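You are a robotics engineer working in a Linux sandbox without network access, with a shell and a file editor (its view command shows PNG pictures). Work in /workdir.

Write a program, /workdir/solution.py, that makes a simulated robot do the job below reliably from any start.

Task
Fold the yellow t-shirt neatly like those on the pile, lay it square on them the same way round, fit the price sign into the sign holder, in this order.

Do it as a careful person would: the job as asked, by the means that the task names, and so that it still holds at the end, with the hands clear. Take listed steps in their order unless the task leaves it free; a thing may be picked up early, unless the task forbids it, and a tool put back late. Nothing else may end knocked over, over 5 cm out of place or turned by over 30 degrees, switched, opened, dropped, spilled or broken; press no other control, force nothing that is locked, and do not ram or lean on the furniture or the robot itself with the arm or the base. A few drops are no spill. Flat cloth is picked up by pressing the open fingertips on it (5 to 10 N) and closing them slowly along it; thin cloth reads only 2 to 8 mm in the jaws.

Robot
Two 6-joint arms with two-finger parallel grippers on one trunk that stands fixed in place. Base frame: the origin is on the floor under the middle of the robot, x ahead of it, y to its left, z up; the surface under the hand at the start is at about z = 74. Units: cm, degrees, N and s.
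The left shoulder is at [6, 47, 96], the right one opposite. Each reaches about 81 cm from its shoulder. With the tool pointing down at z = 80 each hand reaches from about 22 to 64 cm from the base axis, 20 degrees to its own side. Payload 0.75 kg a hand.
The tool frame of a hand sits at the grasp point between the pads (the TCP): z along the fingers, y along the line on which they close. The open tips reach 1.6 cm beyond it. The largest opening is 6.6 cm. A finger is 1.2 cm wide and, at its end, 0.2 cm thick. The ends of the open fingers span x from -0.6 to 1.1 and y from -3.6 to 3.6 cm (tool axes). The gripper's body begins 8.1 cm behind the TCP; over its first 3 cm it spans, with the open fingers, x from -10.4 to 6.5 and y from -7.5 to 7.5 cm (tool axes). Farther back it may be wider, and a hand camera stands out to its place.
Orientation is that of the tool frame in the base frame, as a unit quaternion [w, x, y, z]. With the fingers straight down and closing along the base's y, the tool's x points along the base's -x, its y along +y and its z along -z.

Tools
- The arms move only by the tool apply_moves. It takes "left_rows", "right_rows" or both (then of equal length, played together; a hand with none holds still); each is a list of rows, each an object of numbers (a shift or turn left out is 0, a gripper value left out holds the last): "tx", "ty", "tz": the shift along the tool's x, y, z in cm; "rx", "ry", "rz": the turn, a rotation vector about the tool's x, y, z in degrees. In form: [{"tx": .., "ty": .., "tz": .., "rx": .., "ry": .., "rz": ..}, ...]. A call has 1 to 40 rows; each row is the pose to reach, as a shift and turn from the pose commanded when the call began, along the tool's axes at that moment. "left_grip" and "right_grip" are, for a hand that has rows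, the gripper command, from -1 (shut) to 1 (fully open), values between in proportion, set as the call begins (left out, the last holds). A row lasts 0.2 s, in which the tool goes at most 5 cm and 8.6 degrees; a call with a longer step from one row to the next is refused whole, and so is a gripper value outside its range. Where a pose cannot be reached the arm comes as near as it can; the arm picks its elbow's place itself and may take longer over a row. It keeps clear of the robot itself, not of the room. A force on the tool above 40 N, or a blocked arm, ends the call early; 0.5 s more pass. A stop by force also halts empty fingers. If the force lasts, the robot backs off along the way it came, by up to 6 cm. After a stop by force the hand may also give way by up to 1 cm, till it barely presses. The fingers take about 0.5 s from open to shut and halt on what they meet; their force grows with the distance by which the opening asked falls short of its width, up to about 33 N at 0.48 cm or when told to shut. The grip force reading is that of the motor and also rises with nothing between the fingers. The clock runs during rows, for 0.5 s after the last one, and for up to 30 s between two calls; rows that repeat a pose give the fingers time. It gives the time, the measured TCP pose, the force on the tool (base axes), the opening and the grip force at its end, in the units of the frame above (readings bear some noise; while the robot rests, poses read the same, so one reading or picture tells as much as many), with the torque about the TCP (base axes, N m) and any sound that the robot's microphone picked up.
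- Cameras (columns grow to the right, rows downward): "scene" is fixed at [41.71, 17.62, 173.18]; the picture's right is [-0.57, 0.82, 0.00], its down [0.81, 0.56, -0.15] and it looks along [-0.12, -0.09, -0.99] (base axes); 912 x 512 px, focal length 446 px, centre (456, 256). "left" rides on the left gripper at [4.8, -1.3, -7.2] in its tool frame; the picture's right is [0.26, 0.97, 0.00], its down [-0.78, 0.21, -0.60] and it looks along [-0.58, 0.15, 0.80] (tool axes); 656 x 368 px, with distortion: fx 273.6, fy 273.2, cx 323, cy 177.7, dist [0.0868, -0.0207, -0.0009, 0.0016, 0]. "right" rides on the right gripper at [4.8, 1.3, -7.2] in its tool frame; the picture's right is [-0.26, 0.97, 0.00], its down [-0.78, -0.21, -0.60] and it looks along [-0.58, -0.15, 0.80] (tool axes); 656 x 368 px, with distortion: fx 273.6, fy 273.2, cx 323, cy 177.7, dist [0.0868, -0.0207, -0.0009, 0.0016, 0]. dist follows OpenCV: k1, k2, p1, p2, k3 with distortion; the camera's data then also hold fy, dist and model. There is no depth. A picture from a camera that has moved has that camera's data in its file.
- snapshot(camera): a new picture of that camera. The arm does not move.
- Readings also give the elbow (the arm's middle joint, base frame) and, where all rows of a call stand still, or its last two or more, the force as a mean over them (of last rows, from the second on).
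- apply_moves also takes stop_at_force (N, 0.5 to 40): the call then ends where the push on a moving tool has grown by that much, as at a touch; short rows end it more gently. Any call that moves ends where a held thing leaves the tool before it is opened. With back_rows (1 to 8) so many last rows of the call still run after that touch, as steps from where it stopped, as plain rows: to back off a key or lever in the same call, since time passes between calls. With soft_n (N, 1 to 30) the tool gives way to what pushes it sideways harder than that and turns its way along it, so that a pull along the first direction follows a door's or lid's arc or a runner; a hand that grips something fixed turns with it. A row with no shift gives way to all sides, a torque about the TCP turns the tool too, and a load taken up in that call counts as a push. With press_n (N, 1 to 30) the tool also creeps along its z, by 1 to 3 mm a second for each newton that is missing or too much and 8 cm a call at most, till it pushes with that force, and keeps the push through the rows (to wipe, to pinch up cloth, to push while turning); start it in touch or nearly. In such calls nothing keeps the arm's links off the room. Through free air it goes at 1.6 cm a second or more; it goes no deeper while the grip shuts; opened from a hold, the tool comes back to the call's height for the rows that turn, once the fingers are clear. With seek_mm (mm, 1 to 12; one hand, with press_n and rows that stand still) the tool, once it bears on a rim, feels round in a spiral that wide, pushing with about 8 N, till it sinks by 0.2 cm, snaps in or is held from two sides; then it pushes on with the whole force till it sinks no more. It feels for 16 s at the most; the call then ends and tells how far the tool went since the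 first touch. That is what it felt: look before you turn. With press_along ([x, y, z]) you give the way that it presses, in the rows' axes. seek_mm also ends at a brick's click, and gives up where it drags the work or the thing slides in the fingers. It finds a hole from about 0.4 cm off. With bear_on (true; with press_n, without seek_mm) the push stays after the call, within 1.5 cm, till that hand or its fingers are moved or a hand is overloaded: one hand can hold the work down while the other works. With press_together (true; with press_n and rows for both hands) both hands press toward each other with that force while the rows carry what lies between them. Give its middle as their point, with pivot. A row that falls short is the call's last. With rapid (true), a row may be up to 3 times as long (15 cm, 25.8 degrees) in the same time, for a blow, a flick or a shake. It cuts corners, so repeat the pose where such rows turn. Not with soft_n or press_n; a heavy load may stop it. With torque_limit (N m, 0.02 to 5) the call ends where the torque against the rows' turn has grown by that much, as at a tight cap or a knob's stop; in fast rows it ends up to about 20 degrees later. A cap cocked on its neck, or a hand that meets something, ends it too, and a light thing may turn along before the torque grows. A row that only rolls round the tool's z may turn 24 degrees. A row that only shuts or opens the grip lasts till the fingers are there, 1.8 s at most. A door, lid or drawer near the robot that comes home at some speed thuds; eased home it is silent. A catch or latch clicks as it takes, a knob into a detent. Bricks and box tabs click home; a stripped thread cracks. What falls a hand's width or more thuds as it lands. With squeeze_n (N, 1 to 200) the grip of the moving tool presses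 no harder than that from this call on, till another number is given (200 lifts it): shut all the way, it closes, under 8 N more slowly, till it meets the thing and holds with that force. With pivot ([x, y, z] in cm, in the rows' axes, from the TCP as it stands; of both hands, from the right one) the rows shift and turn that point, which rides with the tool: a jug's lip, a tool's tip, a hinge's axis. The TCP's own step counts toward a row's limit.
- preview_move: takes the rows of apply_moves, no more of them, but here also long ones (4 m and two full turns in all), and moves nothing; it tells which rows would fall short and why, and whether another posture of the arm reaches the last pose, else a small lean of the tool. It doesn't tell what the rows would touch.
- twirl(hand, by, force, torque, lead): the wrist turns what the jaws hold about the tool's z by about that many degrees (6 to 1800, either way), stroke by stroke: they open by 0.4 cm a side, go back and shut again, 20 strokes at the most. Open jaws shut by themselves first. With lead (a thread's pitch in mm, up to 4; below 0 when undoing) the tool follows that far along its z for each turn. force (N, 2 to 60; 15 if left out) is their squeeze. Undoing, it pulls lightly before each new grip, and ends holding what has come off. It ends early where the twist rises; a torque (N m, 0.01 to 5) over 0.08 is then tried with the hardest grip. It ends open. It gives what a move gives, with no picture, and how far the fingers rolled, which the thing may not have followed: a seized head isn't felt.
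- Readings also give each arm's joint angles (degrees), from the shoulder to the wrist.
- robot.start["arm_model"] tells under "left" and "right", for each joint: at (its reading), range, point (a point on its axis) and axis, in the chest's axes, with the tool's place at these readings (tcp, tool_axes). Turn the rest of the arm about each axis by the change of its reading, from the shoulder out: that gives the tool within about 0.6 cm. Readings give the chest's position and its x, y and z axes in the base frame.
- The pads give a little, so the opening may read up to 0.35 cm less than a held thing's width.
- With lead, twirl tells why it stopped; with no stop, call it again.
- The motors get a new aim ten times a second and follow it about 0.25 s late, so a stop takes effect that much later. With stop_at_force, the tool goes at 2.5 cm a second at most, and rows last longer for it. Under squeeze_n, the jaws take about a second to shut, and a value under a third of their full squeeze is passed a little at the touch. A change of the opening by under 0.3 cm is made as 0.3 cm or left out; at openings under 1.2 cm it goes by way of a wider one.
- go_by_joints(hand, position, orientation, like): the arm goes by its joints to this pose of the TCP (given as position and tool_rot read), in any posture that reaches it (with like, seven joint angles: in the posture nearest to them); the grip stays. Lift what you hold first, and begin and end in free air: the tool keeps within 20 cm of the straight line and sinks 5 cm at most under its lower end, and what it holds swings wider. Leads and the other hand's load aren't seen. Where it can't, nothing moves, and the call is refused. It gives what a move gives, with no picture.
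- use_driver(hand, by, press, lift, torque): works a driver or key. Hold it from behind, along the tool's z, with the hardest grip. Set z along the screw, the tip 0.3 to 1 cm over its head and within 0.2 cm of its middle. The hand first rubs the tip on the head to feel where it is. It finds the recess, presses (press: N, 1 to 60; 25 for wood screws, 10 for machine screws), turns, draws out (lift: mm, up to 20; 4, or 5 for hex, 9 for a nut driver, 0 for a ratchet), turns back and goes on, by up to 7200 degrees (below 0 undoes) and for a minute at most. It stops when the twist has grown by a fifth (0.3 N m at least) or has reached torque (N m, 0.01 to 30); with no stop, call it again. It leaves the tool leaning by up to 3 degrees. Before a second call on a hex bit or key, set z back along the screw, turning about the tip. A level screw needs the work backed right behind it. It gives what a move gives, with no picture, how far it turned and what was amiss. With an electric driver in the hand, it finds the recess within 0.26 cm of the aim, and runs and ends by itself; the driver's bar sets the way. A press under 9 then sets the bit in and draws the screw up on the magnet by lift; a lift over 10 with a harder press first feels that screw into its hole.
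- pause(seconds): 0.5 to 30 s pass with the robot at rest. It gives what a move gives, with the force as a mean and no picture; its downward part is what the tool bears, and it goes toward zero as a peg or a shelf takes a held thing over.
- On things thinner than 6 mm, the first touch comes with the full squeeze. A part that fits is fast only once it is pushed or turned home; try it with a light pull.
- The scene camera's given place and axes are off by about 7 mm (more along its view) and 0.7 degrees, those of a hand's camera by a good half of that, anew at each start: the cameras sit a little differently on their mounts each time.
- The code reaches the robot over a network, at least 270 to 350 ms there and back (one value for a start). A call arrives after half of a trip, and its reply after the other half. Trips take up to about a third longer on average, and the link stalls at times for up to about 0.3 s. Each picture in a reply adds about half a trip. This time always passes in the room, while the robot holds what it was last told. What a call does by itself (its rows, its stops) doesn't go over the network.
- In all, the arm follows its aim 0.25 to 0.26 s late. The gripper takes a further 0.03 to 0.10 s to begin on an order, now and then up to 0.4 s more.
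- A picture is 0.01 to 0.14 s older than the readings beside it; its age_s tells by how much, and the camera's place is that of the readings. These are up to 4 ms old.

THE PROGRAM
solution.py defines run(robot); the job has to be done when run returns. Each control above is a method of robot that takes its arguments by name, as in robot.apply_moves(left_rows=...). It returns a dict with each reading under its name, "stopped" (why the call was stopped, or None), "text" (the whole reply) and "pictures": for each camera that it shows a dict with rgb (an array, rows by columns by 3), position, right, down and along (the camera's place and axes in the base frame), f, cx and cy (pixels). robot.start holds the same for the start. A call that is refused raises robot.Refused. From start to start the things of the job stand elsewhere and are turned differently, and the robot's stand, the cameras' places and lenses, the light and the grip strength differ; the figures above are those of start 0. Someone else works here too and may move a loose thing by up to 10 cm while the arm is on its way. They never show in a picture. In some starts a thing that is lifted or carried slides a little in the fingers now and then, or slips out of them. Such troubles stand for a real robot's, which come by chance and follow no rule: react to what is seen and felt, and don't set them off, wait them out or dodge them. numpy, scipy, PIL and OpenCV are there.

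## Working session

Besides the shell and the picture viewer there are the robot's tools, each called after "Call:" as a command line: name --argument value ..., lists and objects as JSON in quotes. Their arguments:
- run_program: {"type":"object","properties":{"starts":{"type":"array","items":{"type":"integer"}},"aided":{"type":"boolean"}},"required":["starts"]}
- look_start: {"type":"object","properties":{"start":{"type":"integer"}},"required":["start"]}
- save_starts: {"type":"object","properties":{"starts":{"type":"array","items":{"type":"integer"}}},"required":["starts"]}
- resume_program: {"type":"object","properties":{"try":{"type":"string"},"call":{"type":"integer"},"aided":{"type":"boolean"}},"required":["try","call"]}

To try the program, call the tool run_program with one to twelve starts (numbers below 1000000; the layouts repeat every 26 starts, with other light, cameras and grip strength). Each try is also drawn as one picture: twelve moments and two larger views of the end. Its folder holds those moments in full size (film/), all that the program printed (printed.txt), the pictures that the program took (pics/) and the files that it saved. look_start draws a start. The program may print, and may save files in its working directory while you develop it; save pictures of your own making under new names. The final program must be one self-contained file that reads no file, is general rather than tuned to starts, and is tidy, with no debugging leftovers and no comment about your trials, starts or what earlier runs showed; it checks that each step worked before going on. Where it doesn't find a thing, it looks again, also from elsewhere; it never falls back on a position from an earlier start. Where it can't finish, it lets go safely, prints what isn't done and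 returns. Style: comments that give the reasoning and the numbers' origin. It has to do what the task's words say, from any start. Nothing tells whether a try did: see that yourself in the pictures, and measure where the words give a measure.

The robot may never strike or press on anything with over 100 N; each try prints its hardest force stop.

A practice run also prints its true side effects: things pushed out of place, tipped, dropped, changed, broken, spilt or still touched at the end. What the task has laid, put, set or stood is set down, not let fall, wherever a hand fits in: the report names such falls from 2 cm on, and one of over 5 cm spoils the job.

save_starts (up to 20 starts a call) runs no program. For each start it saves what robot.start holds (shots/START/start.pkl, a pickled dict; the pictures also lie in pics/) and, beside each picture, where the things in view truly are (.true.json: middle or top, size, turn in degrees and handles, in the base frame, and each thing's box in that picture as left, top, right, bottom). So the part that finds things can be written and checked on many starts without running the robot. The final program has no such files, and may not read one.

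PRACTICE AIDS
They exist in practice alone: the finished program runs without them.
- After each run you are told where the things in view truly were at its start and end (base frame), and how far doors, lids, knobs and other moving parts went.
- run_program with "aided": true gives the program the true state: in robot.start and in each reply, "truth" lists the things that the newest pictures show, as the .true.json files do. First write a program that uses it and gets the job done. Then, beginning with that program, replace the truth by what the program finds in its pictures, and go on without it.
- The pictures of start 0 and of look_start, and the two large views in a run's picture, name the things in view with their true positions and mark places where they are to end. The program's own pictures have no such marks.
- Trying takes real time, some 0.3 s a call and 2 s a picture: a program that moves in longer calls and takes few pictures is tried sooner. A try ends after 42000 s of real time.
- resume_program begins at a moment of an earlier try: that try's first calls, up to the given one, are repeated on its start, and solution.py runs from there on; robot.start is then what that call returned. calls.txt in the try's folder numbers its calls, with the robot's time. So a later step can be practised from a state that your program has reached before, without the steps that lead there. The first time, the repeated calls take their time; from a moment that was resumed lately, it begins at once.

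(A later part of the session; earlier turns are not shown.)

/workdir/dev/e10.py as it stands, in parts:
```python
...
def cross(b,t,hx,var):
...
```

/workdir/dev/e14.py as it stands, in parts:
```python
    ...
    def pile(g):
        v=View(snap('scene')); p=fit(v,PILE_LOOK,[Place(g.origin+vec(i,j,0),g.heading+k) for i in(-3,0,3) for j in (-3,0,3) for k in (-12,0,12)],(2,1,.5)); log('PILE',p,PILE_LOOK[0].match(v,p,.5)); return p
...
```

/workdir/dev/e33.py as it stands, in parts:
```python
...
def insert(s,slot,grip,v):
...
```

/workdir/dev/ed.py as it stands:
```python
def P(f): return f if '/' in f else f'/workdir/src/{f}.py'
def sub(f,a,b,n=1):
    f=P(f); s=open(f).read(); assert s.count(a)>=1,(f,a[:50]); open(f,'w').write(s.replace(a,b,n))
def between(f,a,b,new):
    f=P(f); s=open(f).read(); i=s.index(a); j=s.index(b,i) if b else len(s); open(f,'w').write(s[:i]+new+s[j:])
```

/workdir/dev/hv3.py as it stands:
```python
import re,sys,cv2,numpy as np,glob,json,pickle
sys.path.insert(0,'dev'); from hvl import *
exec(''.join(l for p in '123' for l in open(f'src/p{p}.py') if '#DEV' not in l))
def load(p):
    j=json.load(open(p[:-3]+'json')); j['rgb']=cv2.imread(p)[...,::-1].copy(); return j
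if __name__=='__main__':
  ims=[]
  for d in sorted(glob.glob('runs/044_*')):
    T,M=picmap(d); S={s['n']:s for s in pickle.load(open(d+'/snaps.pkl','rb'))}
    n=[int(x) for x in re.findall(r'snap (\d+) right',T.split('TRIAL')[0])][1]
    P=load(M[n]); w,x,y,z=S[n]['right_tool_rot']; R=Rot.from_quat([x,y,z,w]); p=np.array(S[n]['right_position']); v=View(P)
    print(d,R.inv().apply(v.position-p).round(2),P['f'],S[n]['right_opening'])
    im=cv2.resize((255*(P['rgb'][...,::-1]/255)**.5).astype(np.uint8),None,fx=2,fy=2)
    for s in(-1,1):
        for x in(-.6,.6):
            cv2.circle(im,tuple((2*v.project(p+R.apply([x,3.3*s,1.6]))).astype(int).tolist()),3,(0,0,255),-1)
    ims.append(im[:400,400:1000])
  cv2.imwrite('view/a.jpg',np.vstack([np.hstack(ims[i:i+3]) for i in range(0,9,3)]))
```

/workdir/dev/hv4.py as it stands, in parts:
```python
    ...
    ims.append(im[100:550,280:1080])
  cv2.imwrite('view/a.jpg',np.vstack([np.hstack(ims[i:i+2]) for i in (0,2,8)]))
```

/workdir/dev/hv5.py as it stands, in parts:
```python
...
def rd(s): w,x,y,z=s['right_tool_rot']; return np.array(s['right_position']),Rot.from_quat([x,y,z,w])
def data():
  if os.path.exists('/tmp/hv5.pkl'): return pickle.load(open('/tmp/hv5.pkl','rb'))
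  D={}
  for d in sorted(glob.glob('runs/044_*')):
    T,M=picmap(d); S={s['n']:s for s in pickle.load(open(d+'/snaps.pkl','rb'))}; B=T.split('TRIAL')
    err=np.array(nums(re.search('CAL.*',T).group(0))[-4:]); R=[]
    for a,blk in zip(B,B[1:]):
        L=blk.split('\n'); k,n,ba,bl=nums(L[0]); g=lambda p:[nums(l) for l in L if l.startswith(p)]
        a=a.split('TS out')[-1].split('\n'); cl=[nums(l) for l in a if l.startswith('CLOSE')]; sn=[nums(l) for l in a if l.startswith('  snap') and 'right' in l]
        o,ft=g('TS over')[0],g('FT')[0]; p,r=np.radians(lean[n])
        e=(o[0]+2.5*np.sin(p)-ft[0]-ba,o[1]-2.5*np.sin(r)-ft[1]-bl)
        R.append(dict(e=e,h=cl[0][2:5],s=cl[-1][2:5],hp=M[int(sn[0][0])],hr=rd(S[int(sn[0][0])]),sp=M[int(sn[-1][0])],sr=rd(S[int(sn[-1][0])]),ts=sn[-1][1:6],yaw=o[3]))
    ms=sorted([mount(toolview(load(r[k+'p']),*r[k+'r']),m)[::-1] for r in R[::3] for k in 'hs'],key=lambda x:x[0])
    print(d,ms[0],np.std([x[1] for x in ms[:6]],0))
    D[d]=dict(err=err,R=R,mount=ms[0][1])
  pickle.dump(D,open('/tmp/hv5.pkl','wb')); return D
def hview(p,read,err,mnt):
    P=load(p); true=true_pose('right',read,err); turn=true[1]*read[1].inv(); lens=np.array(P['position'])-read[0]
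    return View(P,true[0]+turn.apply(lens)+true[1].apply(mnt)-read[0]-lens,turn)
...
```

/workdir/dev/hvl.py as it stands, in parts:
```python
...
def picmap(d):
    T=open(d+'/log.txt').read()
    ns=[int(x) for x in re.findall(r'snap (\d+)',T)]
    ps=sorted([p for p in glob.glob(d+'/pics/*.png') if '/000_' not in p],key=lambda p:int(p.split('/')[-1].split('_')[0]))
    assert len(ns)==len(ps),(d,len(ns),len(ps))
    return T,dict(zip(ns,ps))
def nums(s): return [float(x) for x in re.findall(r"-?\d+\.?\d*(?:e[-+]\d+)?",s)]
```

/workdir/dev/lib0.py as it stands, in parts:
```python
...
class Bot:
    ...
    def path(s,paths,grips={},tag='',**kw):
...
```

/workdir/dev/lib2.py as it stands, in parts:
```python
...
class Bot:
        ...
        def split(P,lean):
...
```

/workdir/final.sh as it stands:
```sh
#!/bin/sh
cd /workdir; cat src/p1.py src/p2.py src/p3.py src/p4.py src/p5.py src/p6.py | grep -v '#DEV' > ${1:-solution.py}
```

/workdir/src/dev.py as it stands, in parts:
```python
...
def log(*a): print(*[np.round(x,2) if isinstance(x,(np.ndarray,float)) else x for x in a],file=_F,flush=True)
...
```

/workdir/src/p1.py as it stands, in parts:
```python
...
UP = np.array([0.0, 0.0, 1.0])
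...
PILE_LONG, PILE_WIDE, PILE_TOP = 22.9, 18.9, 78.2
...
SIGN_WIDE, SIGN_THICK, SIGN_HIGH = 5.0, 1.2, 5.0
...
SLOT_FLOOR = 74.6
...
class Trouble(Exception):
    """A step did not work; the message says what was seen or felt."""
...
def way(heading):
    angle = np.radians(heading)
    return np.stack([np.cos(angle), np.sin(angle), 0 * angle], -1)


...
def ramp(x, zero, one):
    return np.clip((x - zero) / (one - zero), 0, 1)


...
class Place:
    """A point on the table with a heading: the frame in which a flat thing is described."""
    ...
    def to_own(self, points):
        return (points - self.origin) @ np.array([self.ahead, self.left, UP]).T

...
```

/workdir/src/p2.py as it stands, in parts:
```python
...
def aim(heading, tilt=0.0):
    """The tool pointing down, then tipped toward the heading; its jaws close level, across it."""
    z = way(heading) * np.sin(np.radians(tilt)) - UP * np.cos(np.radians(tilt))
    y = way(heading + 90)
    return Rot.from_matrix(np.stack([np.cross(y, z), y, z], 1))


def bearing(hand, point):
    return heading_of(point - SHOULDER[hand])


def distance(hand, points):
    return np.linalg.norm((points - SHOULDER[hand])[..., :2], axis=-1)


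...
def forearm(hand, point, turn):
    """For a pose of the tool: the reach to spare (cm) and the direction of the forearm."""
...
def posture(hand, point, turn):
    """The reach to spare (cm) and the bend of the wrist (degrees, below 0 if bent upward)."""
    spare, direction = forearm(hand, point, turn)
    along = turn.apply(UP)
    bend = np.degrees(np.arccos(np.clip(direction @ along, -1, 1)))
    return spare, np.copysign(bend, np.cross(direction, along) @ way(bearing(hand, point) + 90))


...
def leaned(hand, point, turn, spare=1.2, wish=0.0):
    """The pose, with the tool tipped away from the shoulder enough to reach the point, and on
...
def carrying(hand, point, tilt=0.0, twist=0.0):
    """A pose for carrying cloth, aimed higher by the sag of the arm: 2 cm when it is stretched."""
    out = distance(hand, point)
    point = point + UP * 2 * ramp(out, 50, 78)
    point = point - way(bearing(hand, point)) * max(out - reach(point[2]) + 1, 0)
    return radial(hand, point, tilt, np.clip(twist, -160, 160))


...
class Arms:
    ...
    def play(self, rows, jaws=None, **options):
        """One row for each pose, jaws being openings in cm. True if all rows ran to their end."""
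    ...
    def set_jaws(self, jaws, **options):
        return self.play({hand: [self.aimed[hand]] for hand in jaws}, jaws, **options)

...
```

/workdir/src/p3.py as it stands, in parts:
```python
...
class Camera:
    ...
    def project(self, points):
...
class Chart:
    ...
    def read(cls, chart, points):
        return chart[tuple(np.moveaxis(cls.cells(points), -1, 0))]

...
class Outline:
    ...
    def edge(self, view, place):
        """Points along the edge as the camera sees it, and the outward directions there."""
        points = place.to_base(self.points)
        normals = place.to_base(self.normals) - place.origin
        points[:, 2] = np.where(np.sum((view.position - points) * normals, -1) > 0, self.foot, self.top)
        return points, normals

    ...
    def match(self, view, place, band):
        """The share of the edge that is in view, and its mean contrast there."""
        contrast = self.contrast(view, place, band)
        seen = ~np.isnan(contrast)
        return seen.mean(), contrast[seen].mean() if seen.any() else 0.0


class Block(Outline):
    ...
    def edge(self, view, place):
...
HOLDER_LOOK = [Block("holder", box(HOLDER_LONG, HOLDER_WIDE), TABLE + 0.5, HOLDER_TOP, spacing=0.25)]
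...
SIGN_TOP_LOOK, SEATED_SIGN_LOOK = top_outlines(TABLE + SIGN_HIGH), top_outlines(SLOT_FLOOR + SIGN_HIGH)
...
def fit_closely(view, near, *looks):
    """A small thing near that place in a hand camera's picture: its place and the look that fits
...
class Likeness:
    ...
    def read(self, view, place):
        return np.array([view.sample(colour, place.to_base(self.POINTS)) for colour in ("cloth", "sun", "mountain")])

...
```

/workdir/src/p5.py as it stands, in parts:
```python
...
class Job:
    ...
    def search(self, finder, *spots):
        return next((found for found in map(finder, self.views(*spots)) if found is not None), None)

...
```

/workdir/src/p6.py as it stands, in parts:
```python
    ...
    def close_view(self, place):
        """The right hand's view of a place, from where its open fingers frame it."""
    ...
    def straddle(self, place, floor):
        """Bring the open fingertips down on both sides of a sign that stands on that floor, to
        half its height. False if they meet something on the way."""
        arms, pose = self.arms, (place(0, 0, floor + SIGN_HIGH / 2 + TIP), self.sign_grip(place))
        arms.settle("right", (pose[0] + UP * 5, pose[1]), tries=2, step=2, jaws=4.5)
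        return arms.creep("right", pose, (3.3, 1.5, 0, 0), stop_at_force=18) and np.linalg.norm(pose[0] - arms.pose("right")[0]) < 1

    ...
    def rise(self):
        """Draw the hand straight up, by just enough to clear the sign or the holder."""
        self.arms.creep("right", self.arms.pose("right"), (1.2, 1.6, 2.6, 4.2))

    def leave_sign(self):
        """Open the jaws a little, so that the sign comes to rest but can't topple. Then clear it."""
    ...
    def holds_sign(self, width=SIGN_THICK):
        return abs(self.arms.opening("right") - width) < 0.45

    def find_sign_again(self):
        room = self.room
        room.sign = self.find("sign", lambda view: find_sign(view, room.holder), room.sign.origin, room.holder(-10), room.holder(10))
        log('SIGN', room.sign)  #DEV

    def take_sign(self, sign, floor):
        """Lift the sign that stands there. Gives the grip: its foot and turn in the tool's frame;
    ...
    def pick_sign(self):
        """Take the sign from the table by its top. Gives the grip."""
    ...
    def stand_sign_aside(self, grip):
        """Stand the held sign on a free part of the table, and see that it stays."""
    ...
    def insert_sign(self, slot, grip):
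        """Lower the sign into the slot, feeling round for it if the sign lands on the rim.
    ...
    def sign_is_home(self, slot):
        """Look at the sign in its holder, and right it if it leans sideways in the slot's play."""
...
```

```bash
cd /workdir && sed -n 1,12p dev/hv4.py; ./final.sh /tmp/cur.py; python3 dev/lint.py /tmp/cur.py; cat > dev/hv13.py <<'E'
import sys,os; sys.path.insert(0,'dev')
from hv5 import *
from PIL import Image,ImageDraw
ims=[]
for d in sorted(glob.glob('runs/045_start160')):
    T,M=picmap(d); S={s['n']:s for s in pickle.load(open(d+'/snaps.pkl','rb'))}; err=np.array(nums(re.search('CAL.*',T).group(0))[-4:]); mt=np.array(nums(re.search('MOUNT.*',T).group(0))[:3]); G=[]; Q=[]; B=T.split('TRIAL')
    for a,blk in zip(B,B[1:]):
        if 'SEATED' not in blk: continue
        L=blk.split('SEATED')[0].split('\n'); g=lambda p:[nums(l) for l in L if l.startswith(p)]
        n=int(g('  snap')[-2][0]); cl=g('CLOSE')[0]; fr=g('TS free')[0]; v=hview(M[n],rd(S[n]),err,mt); h=Place(cl[2:4],cl[4])
        t=fit_closely(v,h,SEATED_SIGN_LOOK)[0]
        if not t: continue
        row=[*h.to_own(t.origin)[:2],t.heading-h.heading,*[o.match(v,t,.4)[1] for o in SEATED_SIGN_LOOK]]
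        print(n,fr,np.round(row,2))
        im=Image.open(M[n]).convert('RGB'); c=v.project(h(0,0,78)); im=im.crop((c[0]-100,c[1]-90,c[0]+100,c[1]+90)).resize((400,360)); D=ImageDraw.Draw(im)
        for o in SEATED_SIGN_LOOK:
            for p in (v.project(o.edge(v,t)[0])-c+(100,90))*2: D.ellipse((*(p-1),*(p+1)),fill='red')
        D.text((2,2),str(np.round(row,2)),fill='white'); ims.append(im)
ims=ims[:12]; W=Image.new('RGB',(1600,360*((len(ims)+3)//4)))
for i,im in enumerate(ims): W.paste(im,(i%4*400,i//4*360))
W.save('view/a.jpg')
E
python3 dev/hv13.py
```

```text
import sys; sys.path.insert(0,'dev')
from hv3 import *
np.set_printoptions(suppress=True,linewidth=200,precision=2)
def toolview(P,p,R):
    q=dict(P); q['position']=R.inv().apply(np.array(P['position'])-p)
    for k in('right','down','along'): q[k]=R.inv().apply(P[k])
    return View(q)
def model(m): return np.array([(m[0]-m[2]*2,3.3,m[1]-2),(m[0],3.3,m[1]),(1.1,3.3,m[5]),(1.1+m[3]*2,3.3+m[4]*2,m[5]-2)])
def edges(view,m):
    C=model(m); P=[];N=[]
    for s in(1,-1):
        c=C*(1,s,1)
unused top set() unused methods set()
longest 144 lines 1864
64 [-0.1, -0.1, 77.1, -91.0, 0.0] [ 0.13  0.02 -1.32  0.63  1.18]
136 [0.1, 0.0, 77.1, -91.0, 0.0] [ 0.34  0.13 -1.97  0.67  1.12]
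207 [-0.1, -0.0, 77.1, -90.0, 0.0] [ 0.11  0.18 -1.08  0.64  1.14]
280 [0.0, -0.1, 77.1, -92.0, 0.0] [-0.65  0.15 -0.49  0.62  1.12]
351 [0.1, 0.5, 77.1, -90.0, 16.0] [-0.19  0.69  5.46  0.61  0.42]
422 [-0.1, -0.1, 77.1, -91.0, 0.0] [ 0.17  0.04 -1.95  0.65  1.16]
492 [-0.2, -0.1, 77.1, -90.0, 0.0] [-0.1   0.11  2.78  0.69  0.47]
566 [-0.2, -0.1, 77.1, -90.0, 0.0] [ 0.11  0.04 -1.25  0.62  1.2 ]
637 [-0.1, 0.5, 77.1, -90.0, 16.0] [-0.29  0.6   5.33  0.57  0.36]
708 [-0.0, 0.1, 77.1, -90.0, 0.0] [ 0.24  0.15 -0.46  0.67  1.16]
777 [0.1, 0.4, 77.1, -90.0, 13.0] [-0.14  0.82  3.21  0.71  0.19]
846 [-0.1, -0.1, 77.1, -91.0, 0.0] [-0.03  0.12  1.18  0.69  0.23]
917 [0.1, -0.1, 77.1, -90.0, 0.0] [ 0.45 -0.   -1.02  0.63  1.17]
987 [0.0, -0.1, 77.1, -90.0, 0.0] [-1.02 -0.   -0.17  0.7   0.02]
1058 [-0.1, 0.6, 77.7, -87.0, 24.0] [-0.51  0.79  7.44  0.59  0.9 ]
1128 [0.0, -0.1, 77.1, -91.0, 0.0] [-0.09  0.16  1.61  0.73  0.08]
1199 [-0.0, 0.5, 77.1, -90.0, 16.0] [-0.27  0.66  6.46  0.57  0.39]
1269 [0.0, 0.0, 77.1, -91.0, 0.0] [ 0.36  0.1  -2.19  0.66  1.15]
```

View /workdir/view/a.jpg

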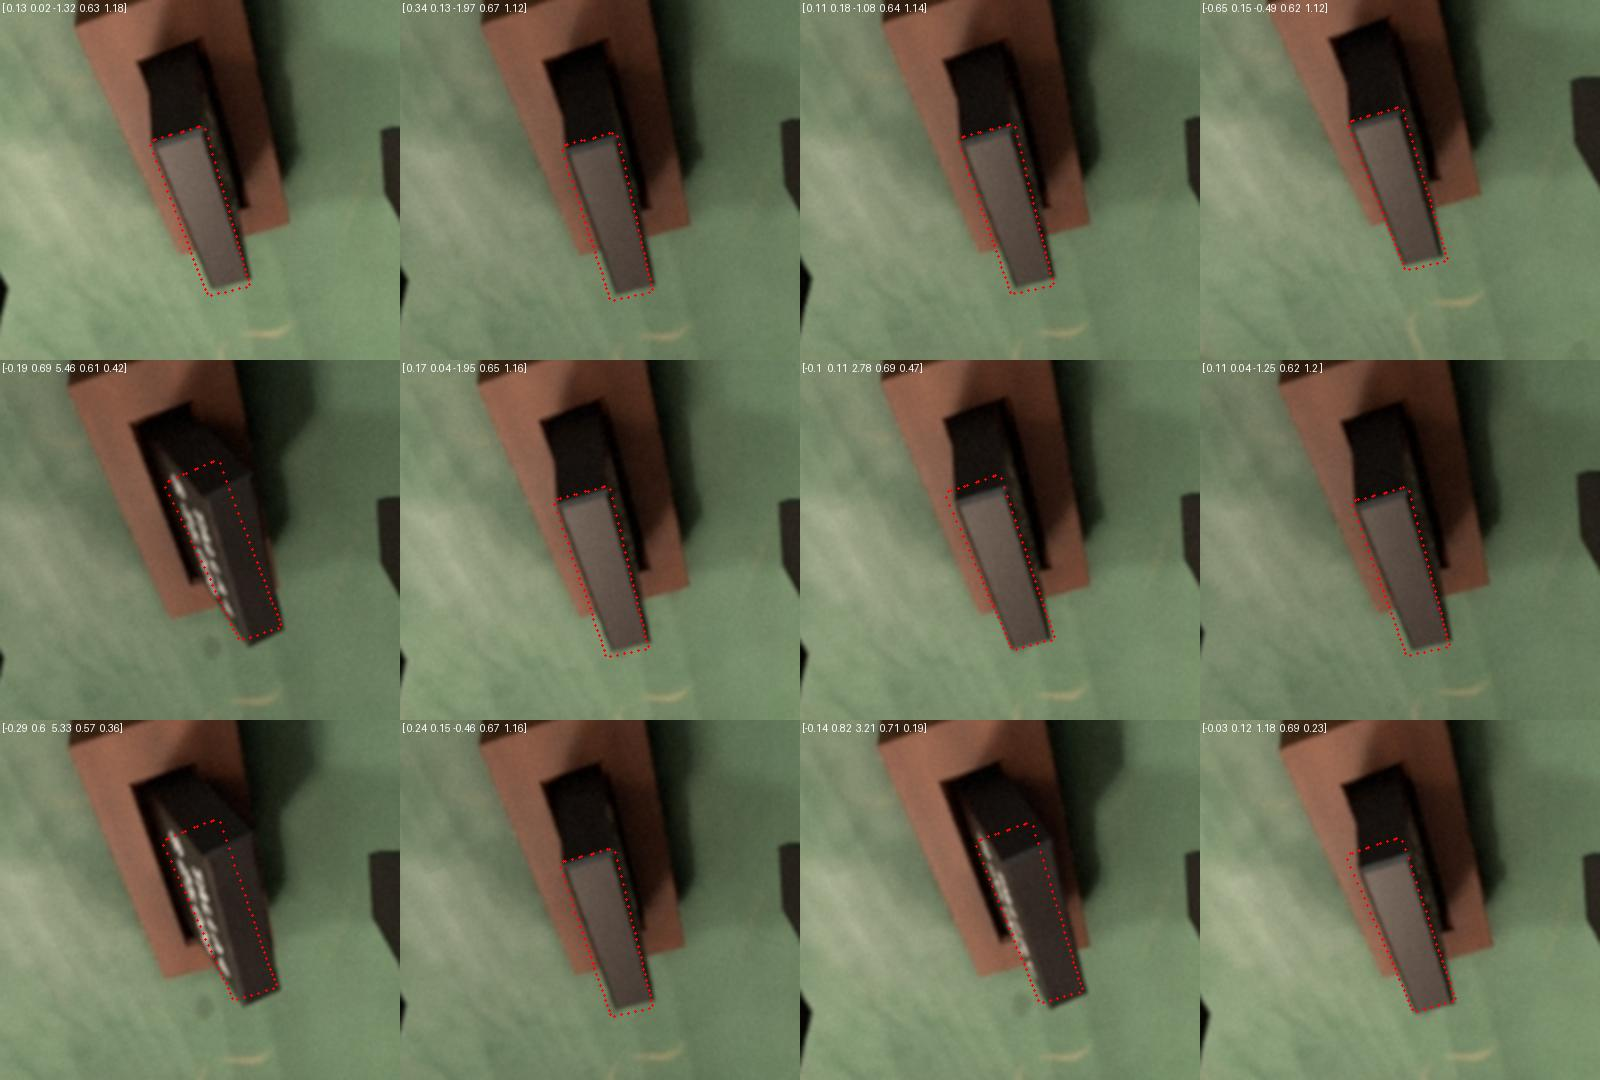

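```bash
cd /workdir && python3 - <<'E'
import sys; sys.path.insert(0,'dev')
from ed import *
between('p6',"    def sign_is_home","    # ------------------------------------------------------------ the whole",'''    def sign_is_home(self, slot):
        """Look at the sign in its holder, and right it between the jaws if it leans."""
        for _ in range(3):
            view = self.close_view(slot)
            slot, top = fit_closely(view, slot, HOLDER_LOOK)[0] or slot, fit_closely(view, slot, SEATED_SIGN_LOOK)[0]
            log('SEATED', top and slot.to_own(top.origin))  #DEV
            # Upright, its top is within 0.45 cm of the slot's middle. It is 0.6 cm or more off if
            # the sign has a corner caught on the rim, or leans sideways in the slot's play.
            if top and np.all(np.abs(slot.to_own(top.origin)[:2]) < (0.55, 0.5)):
                return True
            if self.straddle(slot, SLOT_FLOOR):
                self.arms.set_jaws({"right": SIGN_THICK + 0.2})
            self.leave_sign()
        return False

    def fit_sign(self):
        room = self.room
        self.find_sign_again()
        # After a miss the aim is varied by what the look at the holder may be off.
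        for count, offset in enumerate([(0, 0), (0, 0), (-0.3, 0.2), (0.3, -0.2), (-0.3, -0.2), (0.3, 0.2)]):
            slot = fit_closely(self.close_view(room.holder), room.holder, HOLDER_LOOK)[0] or room.holder
            grip = self.pick_sign()
            if self.insert_sign(Place(slot(*offset), slot.heading), grip):
                self.leave_sign()
                room.sign = slot
                if self.sign_is_home(slot):
                    return
                if count > 2:
                    raise Trouble("the sign looks askew in its holder")
                grip = self.take_sign(slot, SLOT_FLOOR)
            else:
                self.rise()
            if grip and self.holds_sign():
                self.stand_sign_aside(grip)
            else:
                self.find_sign_again()
        raise Trouble("the sign does not go into the slot")

''')
E
for s in 158 181 160 174 180; do echo == $s; grep -E "HELD AT|DOUBLED PLAN" runs/043_start$s/log.txt; awk '/^HEM/{f=1} f' runs/043_start$s/log.txt | grep -E "^\[[0-9]+ (carry|leave)" | head -18 | sed -E 's/F\[[^]]*\]//g' | cut -c1-230; done
```

```text
== 158
DOUBLED PLAN (39.4 -9.7 h-10.7) (49.8 -15.1 h-10.7)
HELD AT [ 2.55 -8.42 79.75] [19.87 -8.26 79.15] [-9.27 -5.5  79.75] [ 8.05 -6.14 79.15] {'right': np.float64(19.670448129664976), 'left': np.float64(-45.714600038905644)}
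[114 carry t=221.6 w=1865] r [ 55.1 -23.   80.5] e[-0.4  0.1 -0.3]  o0.31 g32.8 q[100   9  11  -1] 
[123 carry t=236.6 w=2182] r [ 53.9 -23.4  88.7] e[-0.2  0.  -1.4]  o0.42 g22.2 q[100   4  23   5] 
[125 carry t=239.4 w=2234] l [ 39.8 -18.8  92. ] e[-0.2  0.2 -1. ]  o0.27 g33.2 q[ 36  48  39 -18] | r [ 54.4 -23.3  90.3] e[-0.3 -0.3 -1.2]  o0.42 g22.0 q[ 97 -17  29  22] 
[126 carry t=243.1 w=2298] l [ 42.4 -18.5 120. ] e[0.8 1.  0.9]  o0.27 g32.5 q[ 13  93  29 -65] | r [ 58.3 -22.9 116.7] e[-0.4  0.4 -0.1]  o0.42 g22.2 q[39 -7 79  6] 
[127 carry t=244.5 w=2316] l [ 42.9 -20.2 107.8] e[ 1.2 -0.7 -6.3]  o0.27 g33.1 q[ 32  93  29 -66] | r [ 58.9 -22.9 110.5] e[ 0.2  0.4 -1.3]  o0.42 g22.0 q[53 -7 70  7] 
[128 carry t=245.8 w=2337] l [ 43.  -20.  104.6] e[ 2.6 -2.7 -7.4]  o0.27 g33.0 q[ 34  85  30 -57] | r [ 58.4 -23.1 110.2] e[0.8 0.8 2. ]  o0.42 g21.9 q[57 -7 67  8] ['stopped in row 3 (left hand): the arm was blocked; the command
[129 carry t=248.1 w=2369] l [ 41.3 -17.4 109.2] e[ 1.  -0.1 -2.7]  o0.27 g32.8 q[ 35  52  37 -21] | r [ 57.9 -23.2 106.7] e[ 0.2  0.6 -1.5]  o0.42 g21.9 q[66 -7 61  8] 
[130 carry t=249.8 w=2393] l [ 41.7 -13.2 103.6] e[ 0.4 -0.1 -0.9]  o0.27 g33.3 q[37 39 52 -7] | r [ 58.2 -19.1 103.4] e[-0.3  0.1 -0. ]  o0.42 g22.1 q[ 66 -11  56  14] 
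[131 carry t=251.4 w=2425] l [43.2 -9.  96.5] e[ 0.2 -0.2 -1.7]  o0.27 g33.0 q[ 52  43  51 -15] | r [ 59.6 -14.2  97. ] e[-0.3  0.1 -0.2]  o0.42 g22.3 q[ 61 -14  52  20] 
[132 carry t=252.6 w=2451] l [44.  -5.2 97.5] e[ 0.2 -0.3 -1.6]  o0.27 g33.1 q[ 61  47  51 -21] | r [ 60.4 -10.1  97. ] e[-0.2  0.2 -0.2]  o0.42 g21.7 q[ 47 -15  58  22] 
[133 carry t=253.9 w=2473] l [44.8 -1.1 97.6] e[ 0.1 -0.2 -1.5]  o0.27 g33.4 q[ 70  50  51 -28] | r [61.  -6.1 97. ] e[-0.2  0.4 -0.2]  o0.42 g22.3 q[ 34 -16  60  25] 
[134 carry t=255.1 w=2496] l [44.8 -1.3 96.3] e[0.1 0.1 1.3]  o0.27 g32.4 q[ 73  54  48 -34] | r [60.8 -6.5 93.4] e[-0.3  0.7  0.5]  o0.42 g21.9 q[ 37 -16  59  25] 
[135 carry t=256.4 w=2520] l [44.2 -4.1 92.3] e[0.  0.1 0.9]  o0.27 g32.7 q[ 70  56  44 -35] | r [60.2 -9.3 88.7] e[-0.5  0.7 -2.4]  o0.42 g22.3 q[ 52 -17  50  26] 
[136 carry t=257.6 w=2543] l [43.4 -8.2 90.7] e[0.  0.  1.1]  o0.27 g33.3 q[ 62  53  43 -30] | r [ 59.7 -13.4  89.5] e[-0.4  0.5 -2.3]  o0.42 g22.6 q[ 65 -17  44  24] 
[137 carry t=259.3 w=2575] l [ 41.2 -15.4  85.1] e[ 0.1 -0.3  1.3]  o0.27 g33.1 q[ 42  47  40 -19] | r [ 57.5 -20.   84.4] e[-0.4  0.4 -2.1]  o0.42 g22.1 q[ 87 -19  27  25] 
[138 carry t=261.1 w=2611] l [ 40.4 -18.4  82.8] e[ 0.2 -0.7  1.7]  o0.27 g33.0 q[ 48  89  28 -65] | r [ 56.6 -22.9  82.6] e[-0.3  0.1 -1.8]  o0.42 g22.3 q[ 94 -21  21  26] 
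[139 carry t=262.1 w=2634] l [ 40.2 -17.8  81.4] e[ 0.2 -0.8  1.2]  o0.27 g33.1 q[ 48  80  28 -56] | r [ 56.6 -23.   82.6] e[-0.2 -0.2 -1.6]  o0.42 g21.6 q[ 94 -22  21  26] 
[140 leave_fold t=263.4 w=2660] l [ 39.8 -18.   81.6] e[-0.2 -0.9  1.4]  o2.41 g0.0 q[ 48  80  28 -55] | r [ 56.7 -23.   82.7] e[-0.1 -0.2 -1.5]  o2.51 g0.0 q[ 94 -22  21  27] 
== 181
DOUBLED PLAN (49.1 -8.1 h1.7) (60.4 -11.2 h1.7)
HELD AT [ 2.13 -7.9  78.64] [20.04 -7.56 78.54] [-9.55 -3.25 78.64] [ 8.37 -3.17 78.54] {'right': np.float64(33.861919229890844), 'left': np.float64(-54.11493897759004)}
[173 carry t=375.1 w=2216] l [ 51.2 -14.   89.9] e[-0.7  0.1 -3.9]  o0.2 g21.0 q[ 34  94  37 -85] | r [ 66.1 -15.1  87.5] e[-0.5 -0.6 -5. ]  o0.42 g20.8 q[42  3 52 -7] ['left hand out of reach, approached as far as the arm can: ro
[174 carry t=376.3 w=2237] l [ 51.4 -13.8  91.3] e[-0.6  0.2 -2.6]  o0.2 g21.3 q[ 33  97  40 -87] | r [ 66.4 -14.6  91. ] e[-0.2 -0.2 -1.5]  o0.42 g21.1 q[41  1 53 -6] ['left hand out of reach, approached as far as the arm can: ro
[175 carry t=378.6 w=2276] l [ 53.4 -10.7 110.3] e[ 2.   2.5 -9.7]  o0.2 g20.7 q[ 14  98  45 -83] | r [ 70.4 -14.2 111.9] e[-0.6  3.1 -5.8]  o0.42 g20.6 q[38  3 34 -9] ['left hand out of reach, approached as far as the arm can: ro
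[176 carry t=379.8 w=2294] l [ 53.5 -11.2 109.1] e[  2.    2.  -10.9]  o0.2 g21.4 q[ 18 100  44 -86] | r [ 70.6 -15.  113.2] e[-0.3  2.2 -4.6]  o0.42 g21.7 q[ 37   4  34 -11] ['left hand out of reach, approached as far as the arm 
== 160
DOUBLED PLAN (45.9 -1.3 h4.8) (57.3 -3.7 h4.8)
HELD AT [ 2.23 -8.56 79.36] [19.44 -7.53 78.83] [-8.76 -3.76 79.36] [ 8.39 -1.97 78.83] {'right': np.float64(40.29644035298191), 'left': np.float64(-13.254403865354778)}
[141 carry t=281.5 w=2108] r [64.1 -5.1 79.6] e[-0.  -0.6 -0.2]  o0.31 g25.8 q[ 41  13  32 -19] 
[150 carry t=295.3 w=2393] r [62.9 -6.3 85.5] e[ 0.  -0.6 -3.7]  o0.24 g26.5 q[ 46   9  40 -15] 
[152 carry t=297.8 w=2442] r [64.7 -5.4 79.7] e[-0.  -0.2 -0.1]  o0.27 g26.2 q[ 37  11  36 -17] 
[159 carry t=308.9 w=2654] r [61.9 -7.1 85.8] e[ 0.1 -0.7 -3.5]  o0.37 g25.7 q[ 46   6  45 -12] 
[161 carry t=311.7 w=2697] l [49.  -8.1 88.3] e[-0.3  0.3 -4.4]  o0.37 g25.8 q[57 14 28 29] | r [62.7 -7.2 89.7] e[ 0.  -0.7 -3. ]  o0.37 g25.8 q[38 -7 52 -6] 
[162 carry t=314.8 w=2743] l [ 52.5  -9.6 116.6] e[ 1.5  0.7 -2.3]  o0.37 g26.1 q[35 16 26 28] | r [ 66.5  -7.2 114.4] e[ 0.4  0.6 -3.3]  o0.37 g25.7 q[ 37  -2  31 -12] 
[163 carry t=316.0 w=2756] l [ 51.9  -9.8 113. ] e[ 0.9  0.5 -0.9]  o0.37 g26.6 q[36 14 31 30] | r [ 66.2  -7.9 111.9] e[-0.2  0.1 -0.8]  o0.37 g25.7 q[ 37  -3  37 -12] 
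[164 carry t=317.4 w=2773] l [ 50.   -9.1 106.7] e[ 0.8  0.6 -1.4]  o0.37 g25.6 q[35  9 45 36] | r [ 65.3  -9.  106.6] e[-0.1  0.3 -0.5]  o0.37 g26.0 q[ 37  -3  47 -11] 
[165 carry t=318.9 w=2793] l [49.6 -4.7 99.6] e[ 0.7  0.2 -3.9]  o0.37 g25.9 q[56 14 40 29] | r [ 64.7  -4.3 100.7] e[-0.3 -0.1 -1.5]  o0.37 g26.3 q[37 -7 41 -5] 
[166 carry t=320.3 w=2810] l [49.5  0.2 97.4] e[ 0.6  0.3 -3.6]  o0.37 g26.0 q[74 21 31 19] | r [64.2  1.  96.8] e[-0.3 -0.1 -1.5]  o0.37 g26.3 q[ 33 -11  31   1] 
[167 carry t=321.5 w=2824] l [49.2  4.  97.6] e[ 0.5  0.3 -3.3]  o0.37 g26.4 q[82 28 29 10] | r [63.3  5.4 96.6] e[-0.3  0.  -1.6]  o0.37 g26.0 q[ 32 -21  18  13] 
[168 carry t=323.0 w=2840] l [48.7  8.  97.7] e[ 0.3  0.2 -2.9]  o0.37 g25.3 q[91 36 28  0] | r [62.2  8.8 96.4] e[-0.2  0.1 -1.6]  o0.37 g25.9 q[ 23 -31  15  24] 
[169 carry t=324.4 w=2856] l [48.9  7.8 96. ] e[ 0.2  0.2 -0.6]  o0.37 g26.2 q[ 94  46  23 -10] | r [62.   8.6 92.8] e[-0.3  0.3 -0.8]  o0.37 g26.1 q[ 27 -31  14  25] 
[170 carry t=325.6 w=2871] l [49.3  5.9 92.4] e[ 0.2  0.9 -1.1]  o0.37 g25.7 q[ 92  49  19 -13] | r [63.2  7.  91.2] e[-0.6  0.6 -0.8]  o0.37 g25.7 q[ 27 -24  16  16] 
[171 carry t=327.1 w=2892] l [49.7  1.4 90.2] e[ 0.5  1.2 -1.4]  o0.37 g25.5 q[84 40 18 -1] | r [63.8  2.5 85.8] e[-0.9  0.5 -3.8]  o0.37 g26.4 q[ 37 -15  20   5] 
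[172 carry t=328.7 w=2917] l [48.8 -6.7 85.2] e[ 0.2  0.8 -1.2]  o0.37 g26.7 q[66 21 17 21] | r [64.2 -6.4 83.5] e[-0.6 -0.2 -4.1]  o0.37 g26.2 q[36 -6 44 -7] 
[173 carry t=329.9 w=2935] l [49.  -9.4 82.6] e[ 0.2  0.8 -1.1]  o0.37 g26.2 q[57 16 19 28] | r [64.5 -8.4 83.6] e[-0.5 -0.2 -2.5]  o0.37 g26.1 q[34 -5 50 -8] 
[174 carry t=330.9 w=2950] l [49.  -9.4 82.4] e[ 0.2  0.7 -1.1]  o0.37 g26.0 q[56 16 19 28] | r [64.5 -8.4 83.2] e[-0.3 -0.3 -1.7]  o0.37 g26.3 q[36 -5 48 -9] 
== 174
DOUBLED PLAN (47.1 -4.1 h1.4) (58.4 -7.3 h1.4)
HELD AT [ 3.38 -8.19 78.09] [19.28 -7.99 78.97] [-8.91 -2.53 78.09] [ 6.97 -3.21 78.97] {'right': np.float64(31.238664043136616), 'left': np.float64(-25.726732079509794)}
[174 carry t=346.0 w=2678] l [49.6 -9.5 88.3] e[-0.1  0.4 -4.4]  o0.16 g31.7 q[44 28 39  6] | r [ 62.9 -12.1  88.3] e[-0.2 -1.1 -4.2]  o0.49 g32.3 q[50 -6 49  4] 
[175 carry t=349.5 w=2731] l [ 53.  -12.9 117. ] e[ 1.2  0.4 -2. ]  o0.16 g31.9 q[ 28  93  18 -59] | r [ 68.1 -13.1 113.8] e[ 0.8  0.4 -3.8]  o0.46 g32.0 q[37 -3 39 -1] 
[176 carry t=350.8 w=2745] l [ 52.8 -13.5 109.9] e[ 1.1 -0.2 -4.1]  o0.16 g31.9 q[ 35  72  20 -38] | r [ 67.8 -13.8 111.7] e[ 0.4 -0.3 -1. ]  o0.46 g31.4 q[38 -3 43 -2] 
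[177 carry t=352.3 w=2757] l [ 51.  -11.7 106. ] e[ 0.9 -0.2 -4.6]  o0.16 g32.2 q[36 34 34  2] | r [ 66.2 -14.6 106. ] e[ 0.5 -0.7 -1.3]  o0.46 g31.8 q[36 -3 56 -2] 
[178 carry t=353.7 w=2770] l [ 50.8  -6.6 102.5] e[ 0.4  0.  -3.7]  o0.16 g32.4 q[37 25 52 11] | r [ 66.   -8.9 101.9] e[ 0.2 -0.6 -1.2]  o0.46 g32.1 q[39 -8 45  6] 
[179 carry t=355.2 w=2786] l [51.  -2.3 97.6] e[ 0.2  0.2 -3.3]  o0.16 g32.4 q[57 32 44  0] | r [65.9 -4.7 96.2] e[ 0.1 -0.8 -1.7]  o0.46 g32.0 q[ 37 -12  38  12] 
[180 carry t=356.6 w=2802] l [51.2  1.4 97.5] e[ 0.2  0.1 -3.1]  o0.16 g32.3 q[67 37 43 -7] | r [66.  -0.4 96.7] e[ 0.3 -0.7 -1.8]  o0.46 g31.8 q[ 38 -24  24  26] 
[181 carry t=357.9 w=2816] l [51.2  5.4 97.5] e[ 0.3  0.1 -2.8]  o0.16 g32.1 q[ 75  42  42 -15] | r [65.6  3.4 96.3] e[ 0.3 -0.7 -1.9]  o0.46 g31.8 q[ 36 -57  13  63] 
[182 carry t=359.1 w=2827] l [51.2  5.4 95.9] e[ 0.4  0.4 -0.3]  o0.16 g31.9 q[ 79  47  37 -22] | r [65.3  3.3 92.9] e[ 0.2 -0.4 -0.8]  o0.46 g32.0 q[ 37 -57  13  62] 
[183 carry t=360.4 w=2838] l [50.8  2.9 92. ] e[ 0.1  0.9 -0.8]  o0.16 g32.1 q[ 78  49  34 -23] | r [65.3  0.1 88. ] e[-0.1 -0.6 -3.7]  o0.46 g32.2 q[ 38 -25  22  29] 
[184 carry t=361.9 w=2852] l [50.9 -1.9 90.2] e[-0.   0.5 -0.9]  o0.16 g32.2 q[ 67  44  33 -15] | r [65.6 -3.8 87.2] e[-0.2 -0.8 -5.4]  o0.46 g32.1 q[ 37 -14  34  14] 
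[185 carry t=363.5 w=2873] l [50.4 -9.1 84.9] e[ 0.1  0.4 -0.9]  o0.16 g31.6 q[47 35 32 -2] | r [ 65.3 -10.7  84.3] e[-0.1 -0.9 -3.9]  o0.46 g31.9 q[38 -6 48  3] 
[186 carry t=364.8 w=2891] l [ 50.  -11.8  82.2] e[ 0.1  0.6 -1. ]  o0.16 g31.9 q[42 39 27 -6] | r [ 64.9 -13.3  81.8] e[-0.3 -0.8 -4.2]  o0.46 g32.1 q[47 -5 43  2] 
[187 carry t=365.9 w=2906] l [ 50.1 -12.3  82.6] e[ 0.3  0.3 -0.5]  o0.16 g31.5 q[ 42  43  25 -10] | r [ 65.  -13.4  81.9] e[-0.5 -0.9 -4.1]  o0.46 g32.0 q[48 -5 43  1] 
[188 leave_fold t=367.1 w=2920] l [ 50.1 -12.3  82.6] e[ 0.2  0.2 -0.5]  o2.48 g0.1 q[ 42  43  25 -10] | r [ 65.2 -13.4  82.3] e[-0.3 -1.  -3.7]  o2.48 g0.2 q[47 -5 44  1] 
[189 leave_fold t=369.1 w=2941] l [ 50.1 -15.   82.9] e[ 0.2  1.1 -1.1]  o2.48 g0.2 q[ 36  52  20 -18] | r [ 65.3 -16.9  82.9] e[-0.3 -0.9 -4. ]  o2.48 g0.1 q[55 -2 41 -3] ['left hand out of reach, approached as far as the arm can
== 180
DOUBLED PLAN (44.2 -0.2 h0.5) (55.5 -3.5 h0.5)
HELD AT [ 2.38 -8.19 79.1 ] [19.79 -7.78 78.64] [-9.51 -2.74 79.1 ] [ 7.89 -2.05 78.64] {'right': np.float64(34.38282412551069), 'left': np.float64(-13.61717587448931)}
[136 carry t=267.1 w=2021] l [45.6 -6.1 88.8] e[-0.4  0.1 -3.6]  o0.2 g28.9 q[73 17 20 25] | r [60.7 -6.  89.6] e[-0.3 -0.3 -3. ]  o0.4 g28.7 q[40 -8 53  6] 
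[137 carry t=270.2 w=2067] l [ 48.9  -8.8 116.9] e[ 0.6  0.6 -1.8]  o0.2 g28.6 q[39 10 35 33] | r [ 65.6  -8.3 113.9] e[ 0.1  1.1 -3.8]  o0.4 g29.1 q[36 -5 39  0] 
[138 carry t=271.5 w=2080] l [ 48.7  -9.1 113.1] e[ 0.4  0.3 -0.5]  o0.2 g28.7 q[40  9 39 34] | r [ 65.3  -9.  112. ] e[-0.3  0.4 -0.7]  o0.4 g28.6 q[37 -5 42  0] 
[139 carry t=273.1 w=2099] l [ 47.4  -8.1 107. ] e[ 0.3  0.3 -0.9]  o0.2 g29.4 q[39  8 51 36] | r [ 64.4 -10.3 106. ] e[-0.3  0.4 -1.1]  o0.4 g29.0 q[37 -4 52 -2] 
[140 carry t=274.8 w=2119] l [47.4 -3.8 99.6] e[ 0.1 -0.1 -3.4]  o0.2 g29.0 q[66 14 34 27] | r [ 64.5  -5.3 102. ] e[-0.2  0.1 -0.8]  o0.4 g28.7 q[38 -8 42  5] 
[141 carry t=276.2 w=2136] l [47.5  1.2 97.6] e[-0.  -0.1 -3.1]  o0.2 g28.7 q[81 25 28 14] | r [64.2 -0.7 96.2] e[-0.4 -0.1 -1.4]  o0.4 g29.3 q[ 37 -13  33  13] 
[142 carry t=277.5 w=2156] l [47.6  5.1 97.7] e[ 0.  -0.2 -2.8]  o0.2 g28.8 q[88 33 27  4] | r [64.2  3.6 96.5] e[-0.2 -0.  -1.6]  o0.4 g28.6 q[ 34 -26  20  27] 
[143 carry t=278.7 w=2173] l [47.6  9.1 97.6] e[ 0.  -0.2 -2.6]  o0.2 g28.9 q[96 42 27 -8] | r [63.6  7.3 96.3] e[-0.2  0.  -1.5]  o0.4 g29.3 q[ 24 -42  15  45] 
[144 carry t=280.0 w=2191] l [47.6  9.2 95.8] e[ 0.1  0.2 -0.3]  o0.2 g29.1 q[ 99  52  22 -20] | r [63.4  7.1 92.7] e[-0.3  0.3 -0.7]  o0.4 g28.8 q[ 28 -43  15  47] 
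[145 carry t=281.3 w=2210] l [47.4  6.7 92. ] e[-0.1  0.7 -1. ]  o0.2 g28.6 q[ 98  57  18 -22] | r [64.2  5.2 89.7] e[-0.7  0.6 -2.1]  o0.4 g28.8 q[ 31 -39  14  41] 
[146 carry t=282.8 w=2234] l [47.3  1.8 90.3] e[-0.3  0.4 -1.1]  o0.2 g29.0 q[ 89  48  16 -10] | r [63.9 -0.1 86.5] e[-0.7  0.1 -4.2]  o0.4 g28.3 q[ 38 -16  29  15] 
[147 carry t=284.4 w=2269] l [46.7 -5.3 85. ] e[-0.3  0.3 -1. ]  o0.2 g29.3 q[76 33 13  8] | r [63.7 -6.8 85.3] e[-0.5  0.  -2.9]  o0.4 g29.1 q[34 -6 50  3] 
[148 carry t=285.7 w=2296] l [46.2 -8.2 82.2] e[-0.3  0.3 -1.3]  o0.2 g29.2 q[68 24 12 18] | r [63.1 -9.5 81.5] e[-0.7 -0.2 -3.7]  o0.4 g29.0 q[46 -5 43  1] 
[149 carry t=286.8 w=2318] l [46.2 -8.3 82.2] e[-0.4  0.2 -1.3]  o0.2 g28.8 q[68 24 12 18] | r [63.3 -9.4 82.4] e[-0.8 -0.3 -3.6]  o0.4 g28.6 q[45 -5 44  1] 
[150 leave_fold t=288.1 w=2341] l [46.3 -8.3 82.2] e[-0.3  0.2 -1.3]  o2.51 g0.1 q[68 22 13 20] | r [63.4 -9.4 82.7] e[-0.7 -0.3 -3.3]  o2.48 g0.0 q[44 -5 45  1] 
[151 leave_fold t=289.5 w=2361] l [ 46.4 -11.8  83.3] e[-0.2  0.3 -1.1]  o2.51 g0.1 q[55 10 19 34] | r [ 63.5 -12.7  83.3] e[-0.6 -0.1 -3.6]  o2.48 g0.1 q[54 -4 40 -3] 
```

```bash
cd /workdir && cat > dev/sk.py <<'E'
import re,glob,sys
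exec(open('/tmp/cur.py').read())
def nums(s): return [float(x) for x in re.findall(r"-?\d+\.?\d*(?:e[-+]\d+)?",s.replace('float64',''))]
def froll(hand,p,t):
    d=forearm(hand,p,t)[1]; a=t.apply(UP); s=way(bearing(hand,p)+90)
    return np.degrees(np.arctan2(a@s,np.cross(d,a)@s))
seen=set()
for f in sorted(glob.glob('runs/0[34][0-9]_*/log.txt')):
    if int(f[5:8])<35: continue
    T=open(f).read(); a=re.search('DOUBLED PLAN.*',T); b=re.search('HELD AT.*',T)
    if not(a and b): continue
    n=nums(a.group(0)); pile=Place(n[3:5],n[5]); h=nums(b.group(0)); H={'right':h[-2],'left':h[-1]}; al={'left':h[6],'right':h[9]}
    out=[]
    for mode in (0,1):
        hand='left'; tip=pile(al[hand],-4.7)
        to=H[hand]-45
        if mode: to=max(to,bearing(hand,tip)-6-30*ramp(distance(hand,tip),72,60))
        R=[];S=[]
        for l,z in((-4.7,13),(-1,25),(-6.5,38),(-6.5,27.5),(11,17),(10.6,13.2),(4,10),(-5.9,2.9),(-9.4,3.8)):
            p=pile(al[hand]+1.6*ramp(z,2,10.8),l,PILE_TOP+z+1)
            lean=Rot.from_rotvec(way(to-90)*50,degrees=True); P=leaned(hand,carrying(hand,p)[0],lean*aim(H[hand]))
            R.append(round(froll(hand,*P))); S.append(posture(hand,*P)[0])
        out.append('sk%4.0f roll %4d %4d %4d sp %.1f'%(to-bearing(hand,tip),R[2],R[5],R[-2],min(S)))
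    print(f[5:18].ljust(14),int(f.split('start')[1].split('/')[0])%26,'h%.0f H%.0f d%.0f'%(pile.heading,H['left'],distance('left',tip)),'|',*out,sep='\t')
E
python3 dev/sk.py | sort -k2,2n
```

```text
Traceback (most recent call last):
  File "/workdir/dev/sk.py", line 12, in <module>
    n=nums(a.group(0)); pile=Place(n[3:5],n[5]); h=nums(b.group(0)); H={'right':h[-2],'left':h[-1]}; al={'left':h[6],'right':h[9]}
                                          ~^^^
IndexError: list index out of range
```

```bash
cd /workdir && sed -i 's/    n=nums(a.group(0)); pile/    n=nums(a.group(0))\n    if len(n)<6 or len(nums(b.group(0)))<14: continue\n    pile/' dev/sk.py; python3 dev/sk.py | sort -k2,2n | awk -F'\t' '{k=$2; c[k]++; if(c[k]<=2) print}' | tr -s '\t ' ' '
```

```text
043_start157/ 1 h16 H-20 d71 | sk -11 roll -27 -53 -22 sp 1.2 sk -9 roll -19 -50 -18 sp 1.2
043_start158/ 2 h-11 H-46 d73 | sk -28 roll -91 -49 -92 sp -0.6 sk -6 roll -20 -35 -11 sp 0.5
039_start107/ 3 h7 H-26 d73 | sk -14 roll -72 -49 -24 sp 0.4 sk -6 roll -23 -40 -10 sp 0.4
040_start108/ 4 h2 H-15 d67 | sk -5 roll -7 -57 -20 sp 1.6 sk -5 roll -7 -57 -20 sp 1.6
043_start160/ 4 h5 H-13 d71 | sk -6 roll -12 -44 -12 sp 1.3 sk -6 roll -12 -44 -12 sp 1.3
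039_start135/ 5 h-5 H-24 d72 | sk -16 roll -59 -46 -25 sp 1.3 sk -6 roll -21 -38 -11 sp 1.2
040_start135/ 5 h-6 H-25 d72 | sk -16 roll -59 -46 -26 sp 1.2 sk -6 roll -21 -38 -11 sp 1.2
040_start110/ 6 h-2 H-20 d70 | sk -10 roll -20 -48 -22 sp 1.2 sk -10 roll -20 -48 -22 sp 1.2
039_start112/ 8 h10 H-34 d73 | sk -17 roll -90 -53 -33 sp 0.4 sk -6 roll -24 -41 -10 sp 0.4
040_start112/ 8 h10 H-35 d73 | sk -18 roll -97 -53 -34 sp 0.3 sk -6 roll -24 -41 -10 sp 0.4
040_start113/ 9 h9 H-36 d74 | sk -27 roll -91 -50 -94 sp -0.6 sk -6 roll -21 -35 -21 sp 0.4
039_start117/ 13 h-12 H-29 d69 | sk -21 roll -30 -51 -41 sp 1.2 sk -14 roll -19 -49 -33 sp 1.2
040_start117/ 13 h-12 H-30 d69 | sk -21 roll -31 -52 -42 sp 1.4 sk -14 roll -20 -50 -35 sp 1.2
040_start118/ 14 h-5 H-28 d73 | sk -20 roll -93 -45 -50 sp 0.2 sk -6 roll -20 -34 -11 sp 0.4
040_start119/ 15 h4 H-26 d74 | sk -17 roll -93 -47 -42 sp 0.4 sk -6 roll -20 -36 -13 sp 0.4
039_start120/ 16 h0 H-15 d70 | sk -5 roll -9 -45 -12 sp 1.2 sk -5 roll -9 -45 -12 sp 1.2
043_start172/ 16 h1 H-24 d71 | sk -15 roll -38 -50 -26 sp 1.4 sk -8 roll -20 -45 -16 sp 1.2
039_start121/ 17 h-7 H-24 d70 | sk -16 roll -30 -49 -30 sp 1.2 sk -10 roll -19 -45 -21 sp 1.4
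043_start173/ 17 h-5 H-46 d74 | sk -38 roll -90 -47 -91 sp -2.0 sk -6 roll -20 -33 -15 sp 0.4
039_start122/ 18 h2 H-19 d71 | sk -12 roll -29 -48 -22 sp 1.3 sk -8 roll -19 -44 -16 sp 1.3
040_start122/ 18 h3 H-17 d71 | sk -9 roll -24 -45 -17 sp 1.3 sk -7 roll -20 -43 -14 sp 1.3
039_start123/ 19 h6 H-33 d73 | sk -21 roll -95 -51 -57 sp 0.0 sk -6 roll -21 -38 -11 sp 0.4
040_start123/ 19 h6 H-27 d73 | sk -15 roll -101 -48 -36 sp 0.4 sk -6 roll -22 -38 -11 sp 0.4
040_start124/ 20 h11 H-24 d73 | sk -15 roll -99 -49 -29 sp 0.4 sk -6 roll -25 -39 -11 sp 0.4
039_start125/ 21 h-6 H-22 d73 | sk -13 roll -66 -42 -22 sp 0.5 sk -6 roll -19 -35 -9 sp 0.5
040_start126/ 22 h-8 H-26 d70 | sk -18 roll -31 -51 -35 sp 1.4 sk -12 roll -19 -48 -27 sp 1.3
039_start127/ 23 h-3 H-41 d74 | sk -32 roll -92 -48 -95 sp -1.0 sk -6 roll -20 -33 -16 sp 0.4
043_start180/ 24 h0 H-14 d68 | sk -5 roll -7 -49 -13 sp 1.5 sk -5 roll -7 -49 -13 sp 1.5
043_start181/ 25 h2 H-54 d78 | sk -45 roll -93 -46 -91 sp -3.5 sk -6 roll -20 -27 -20 sp 0.2
```

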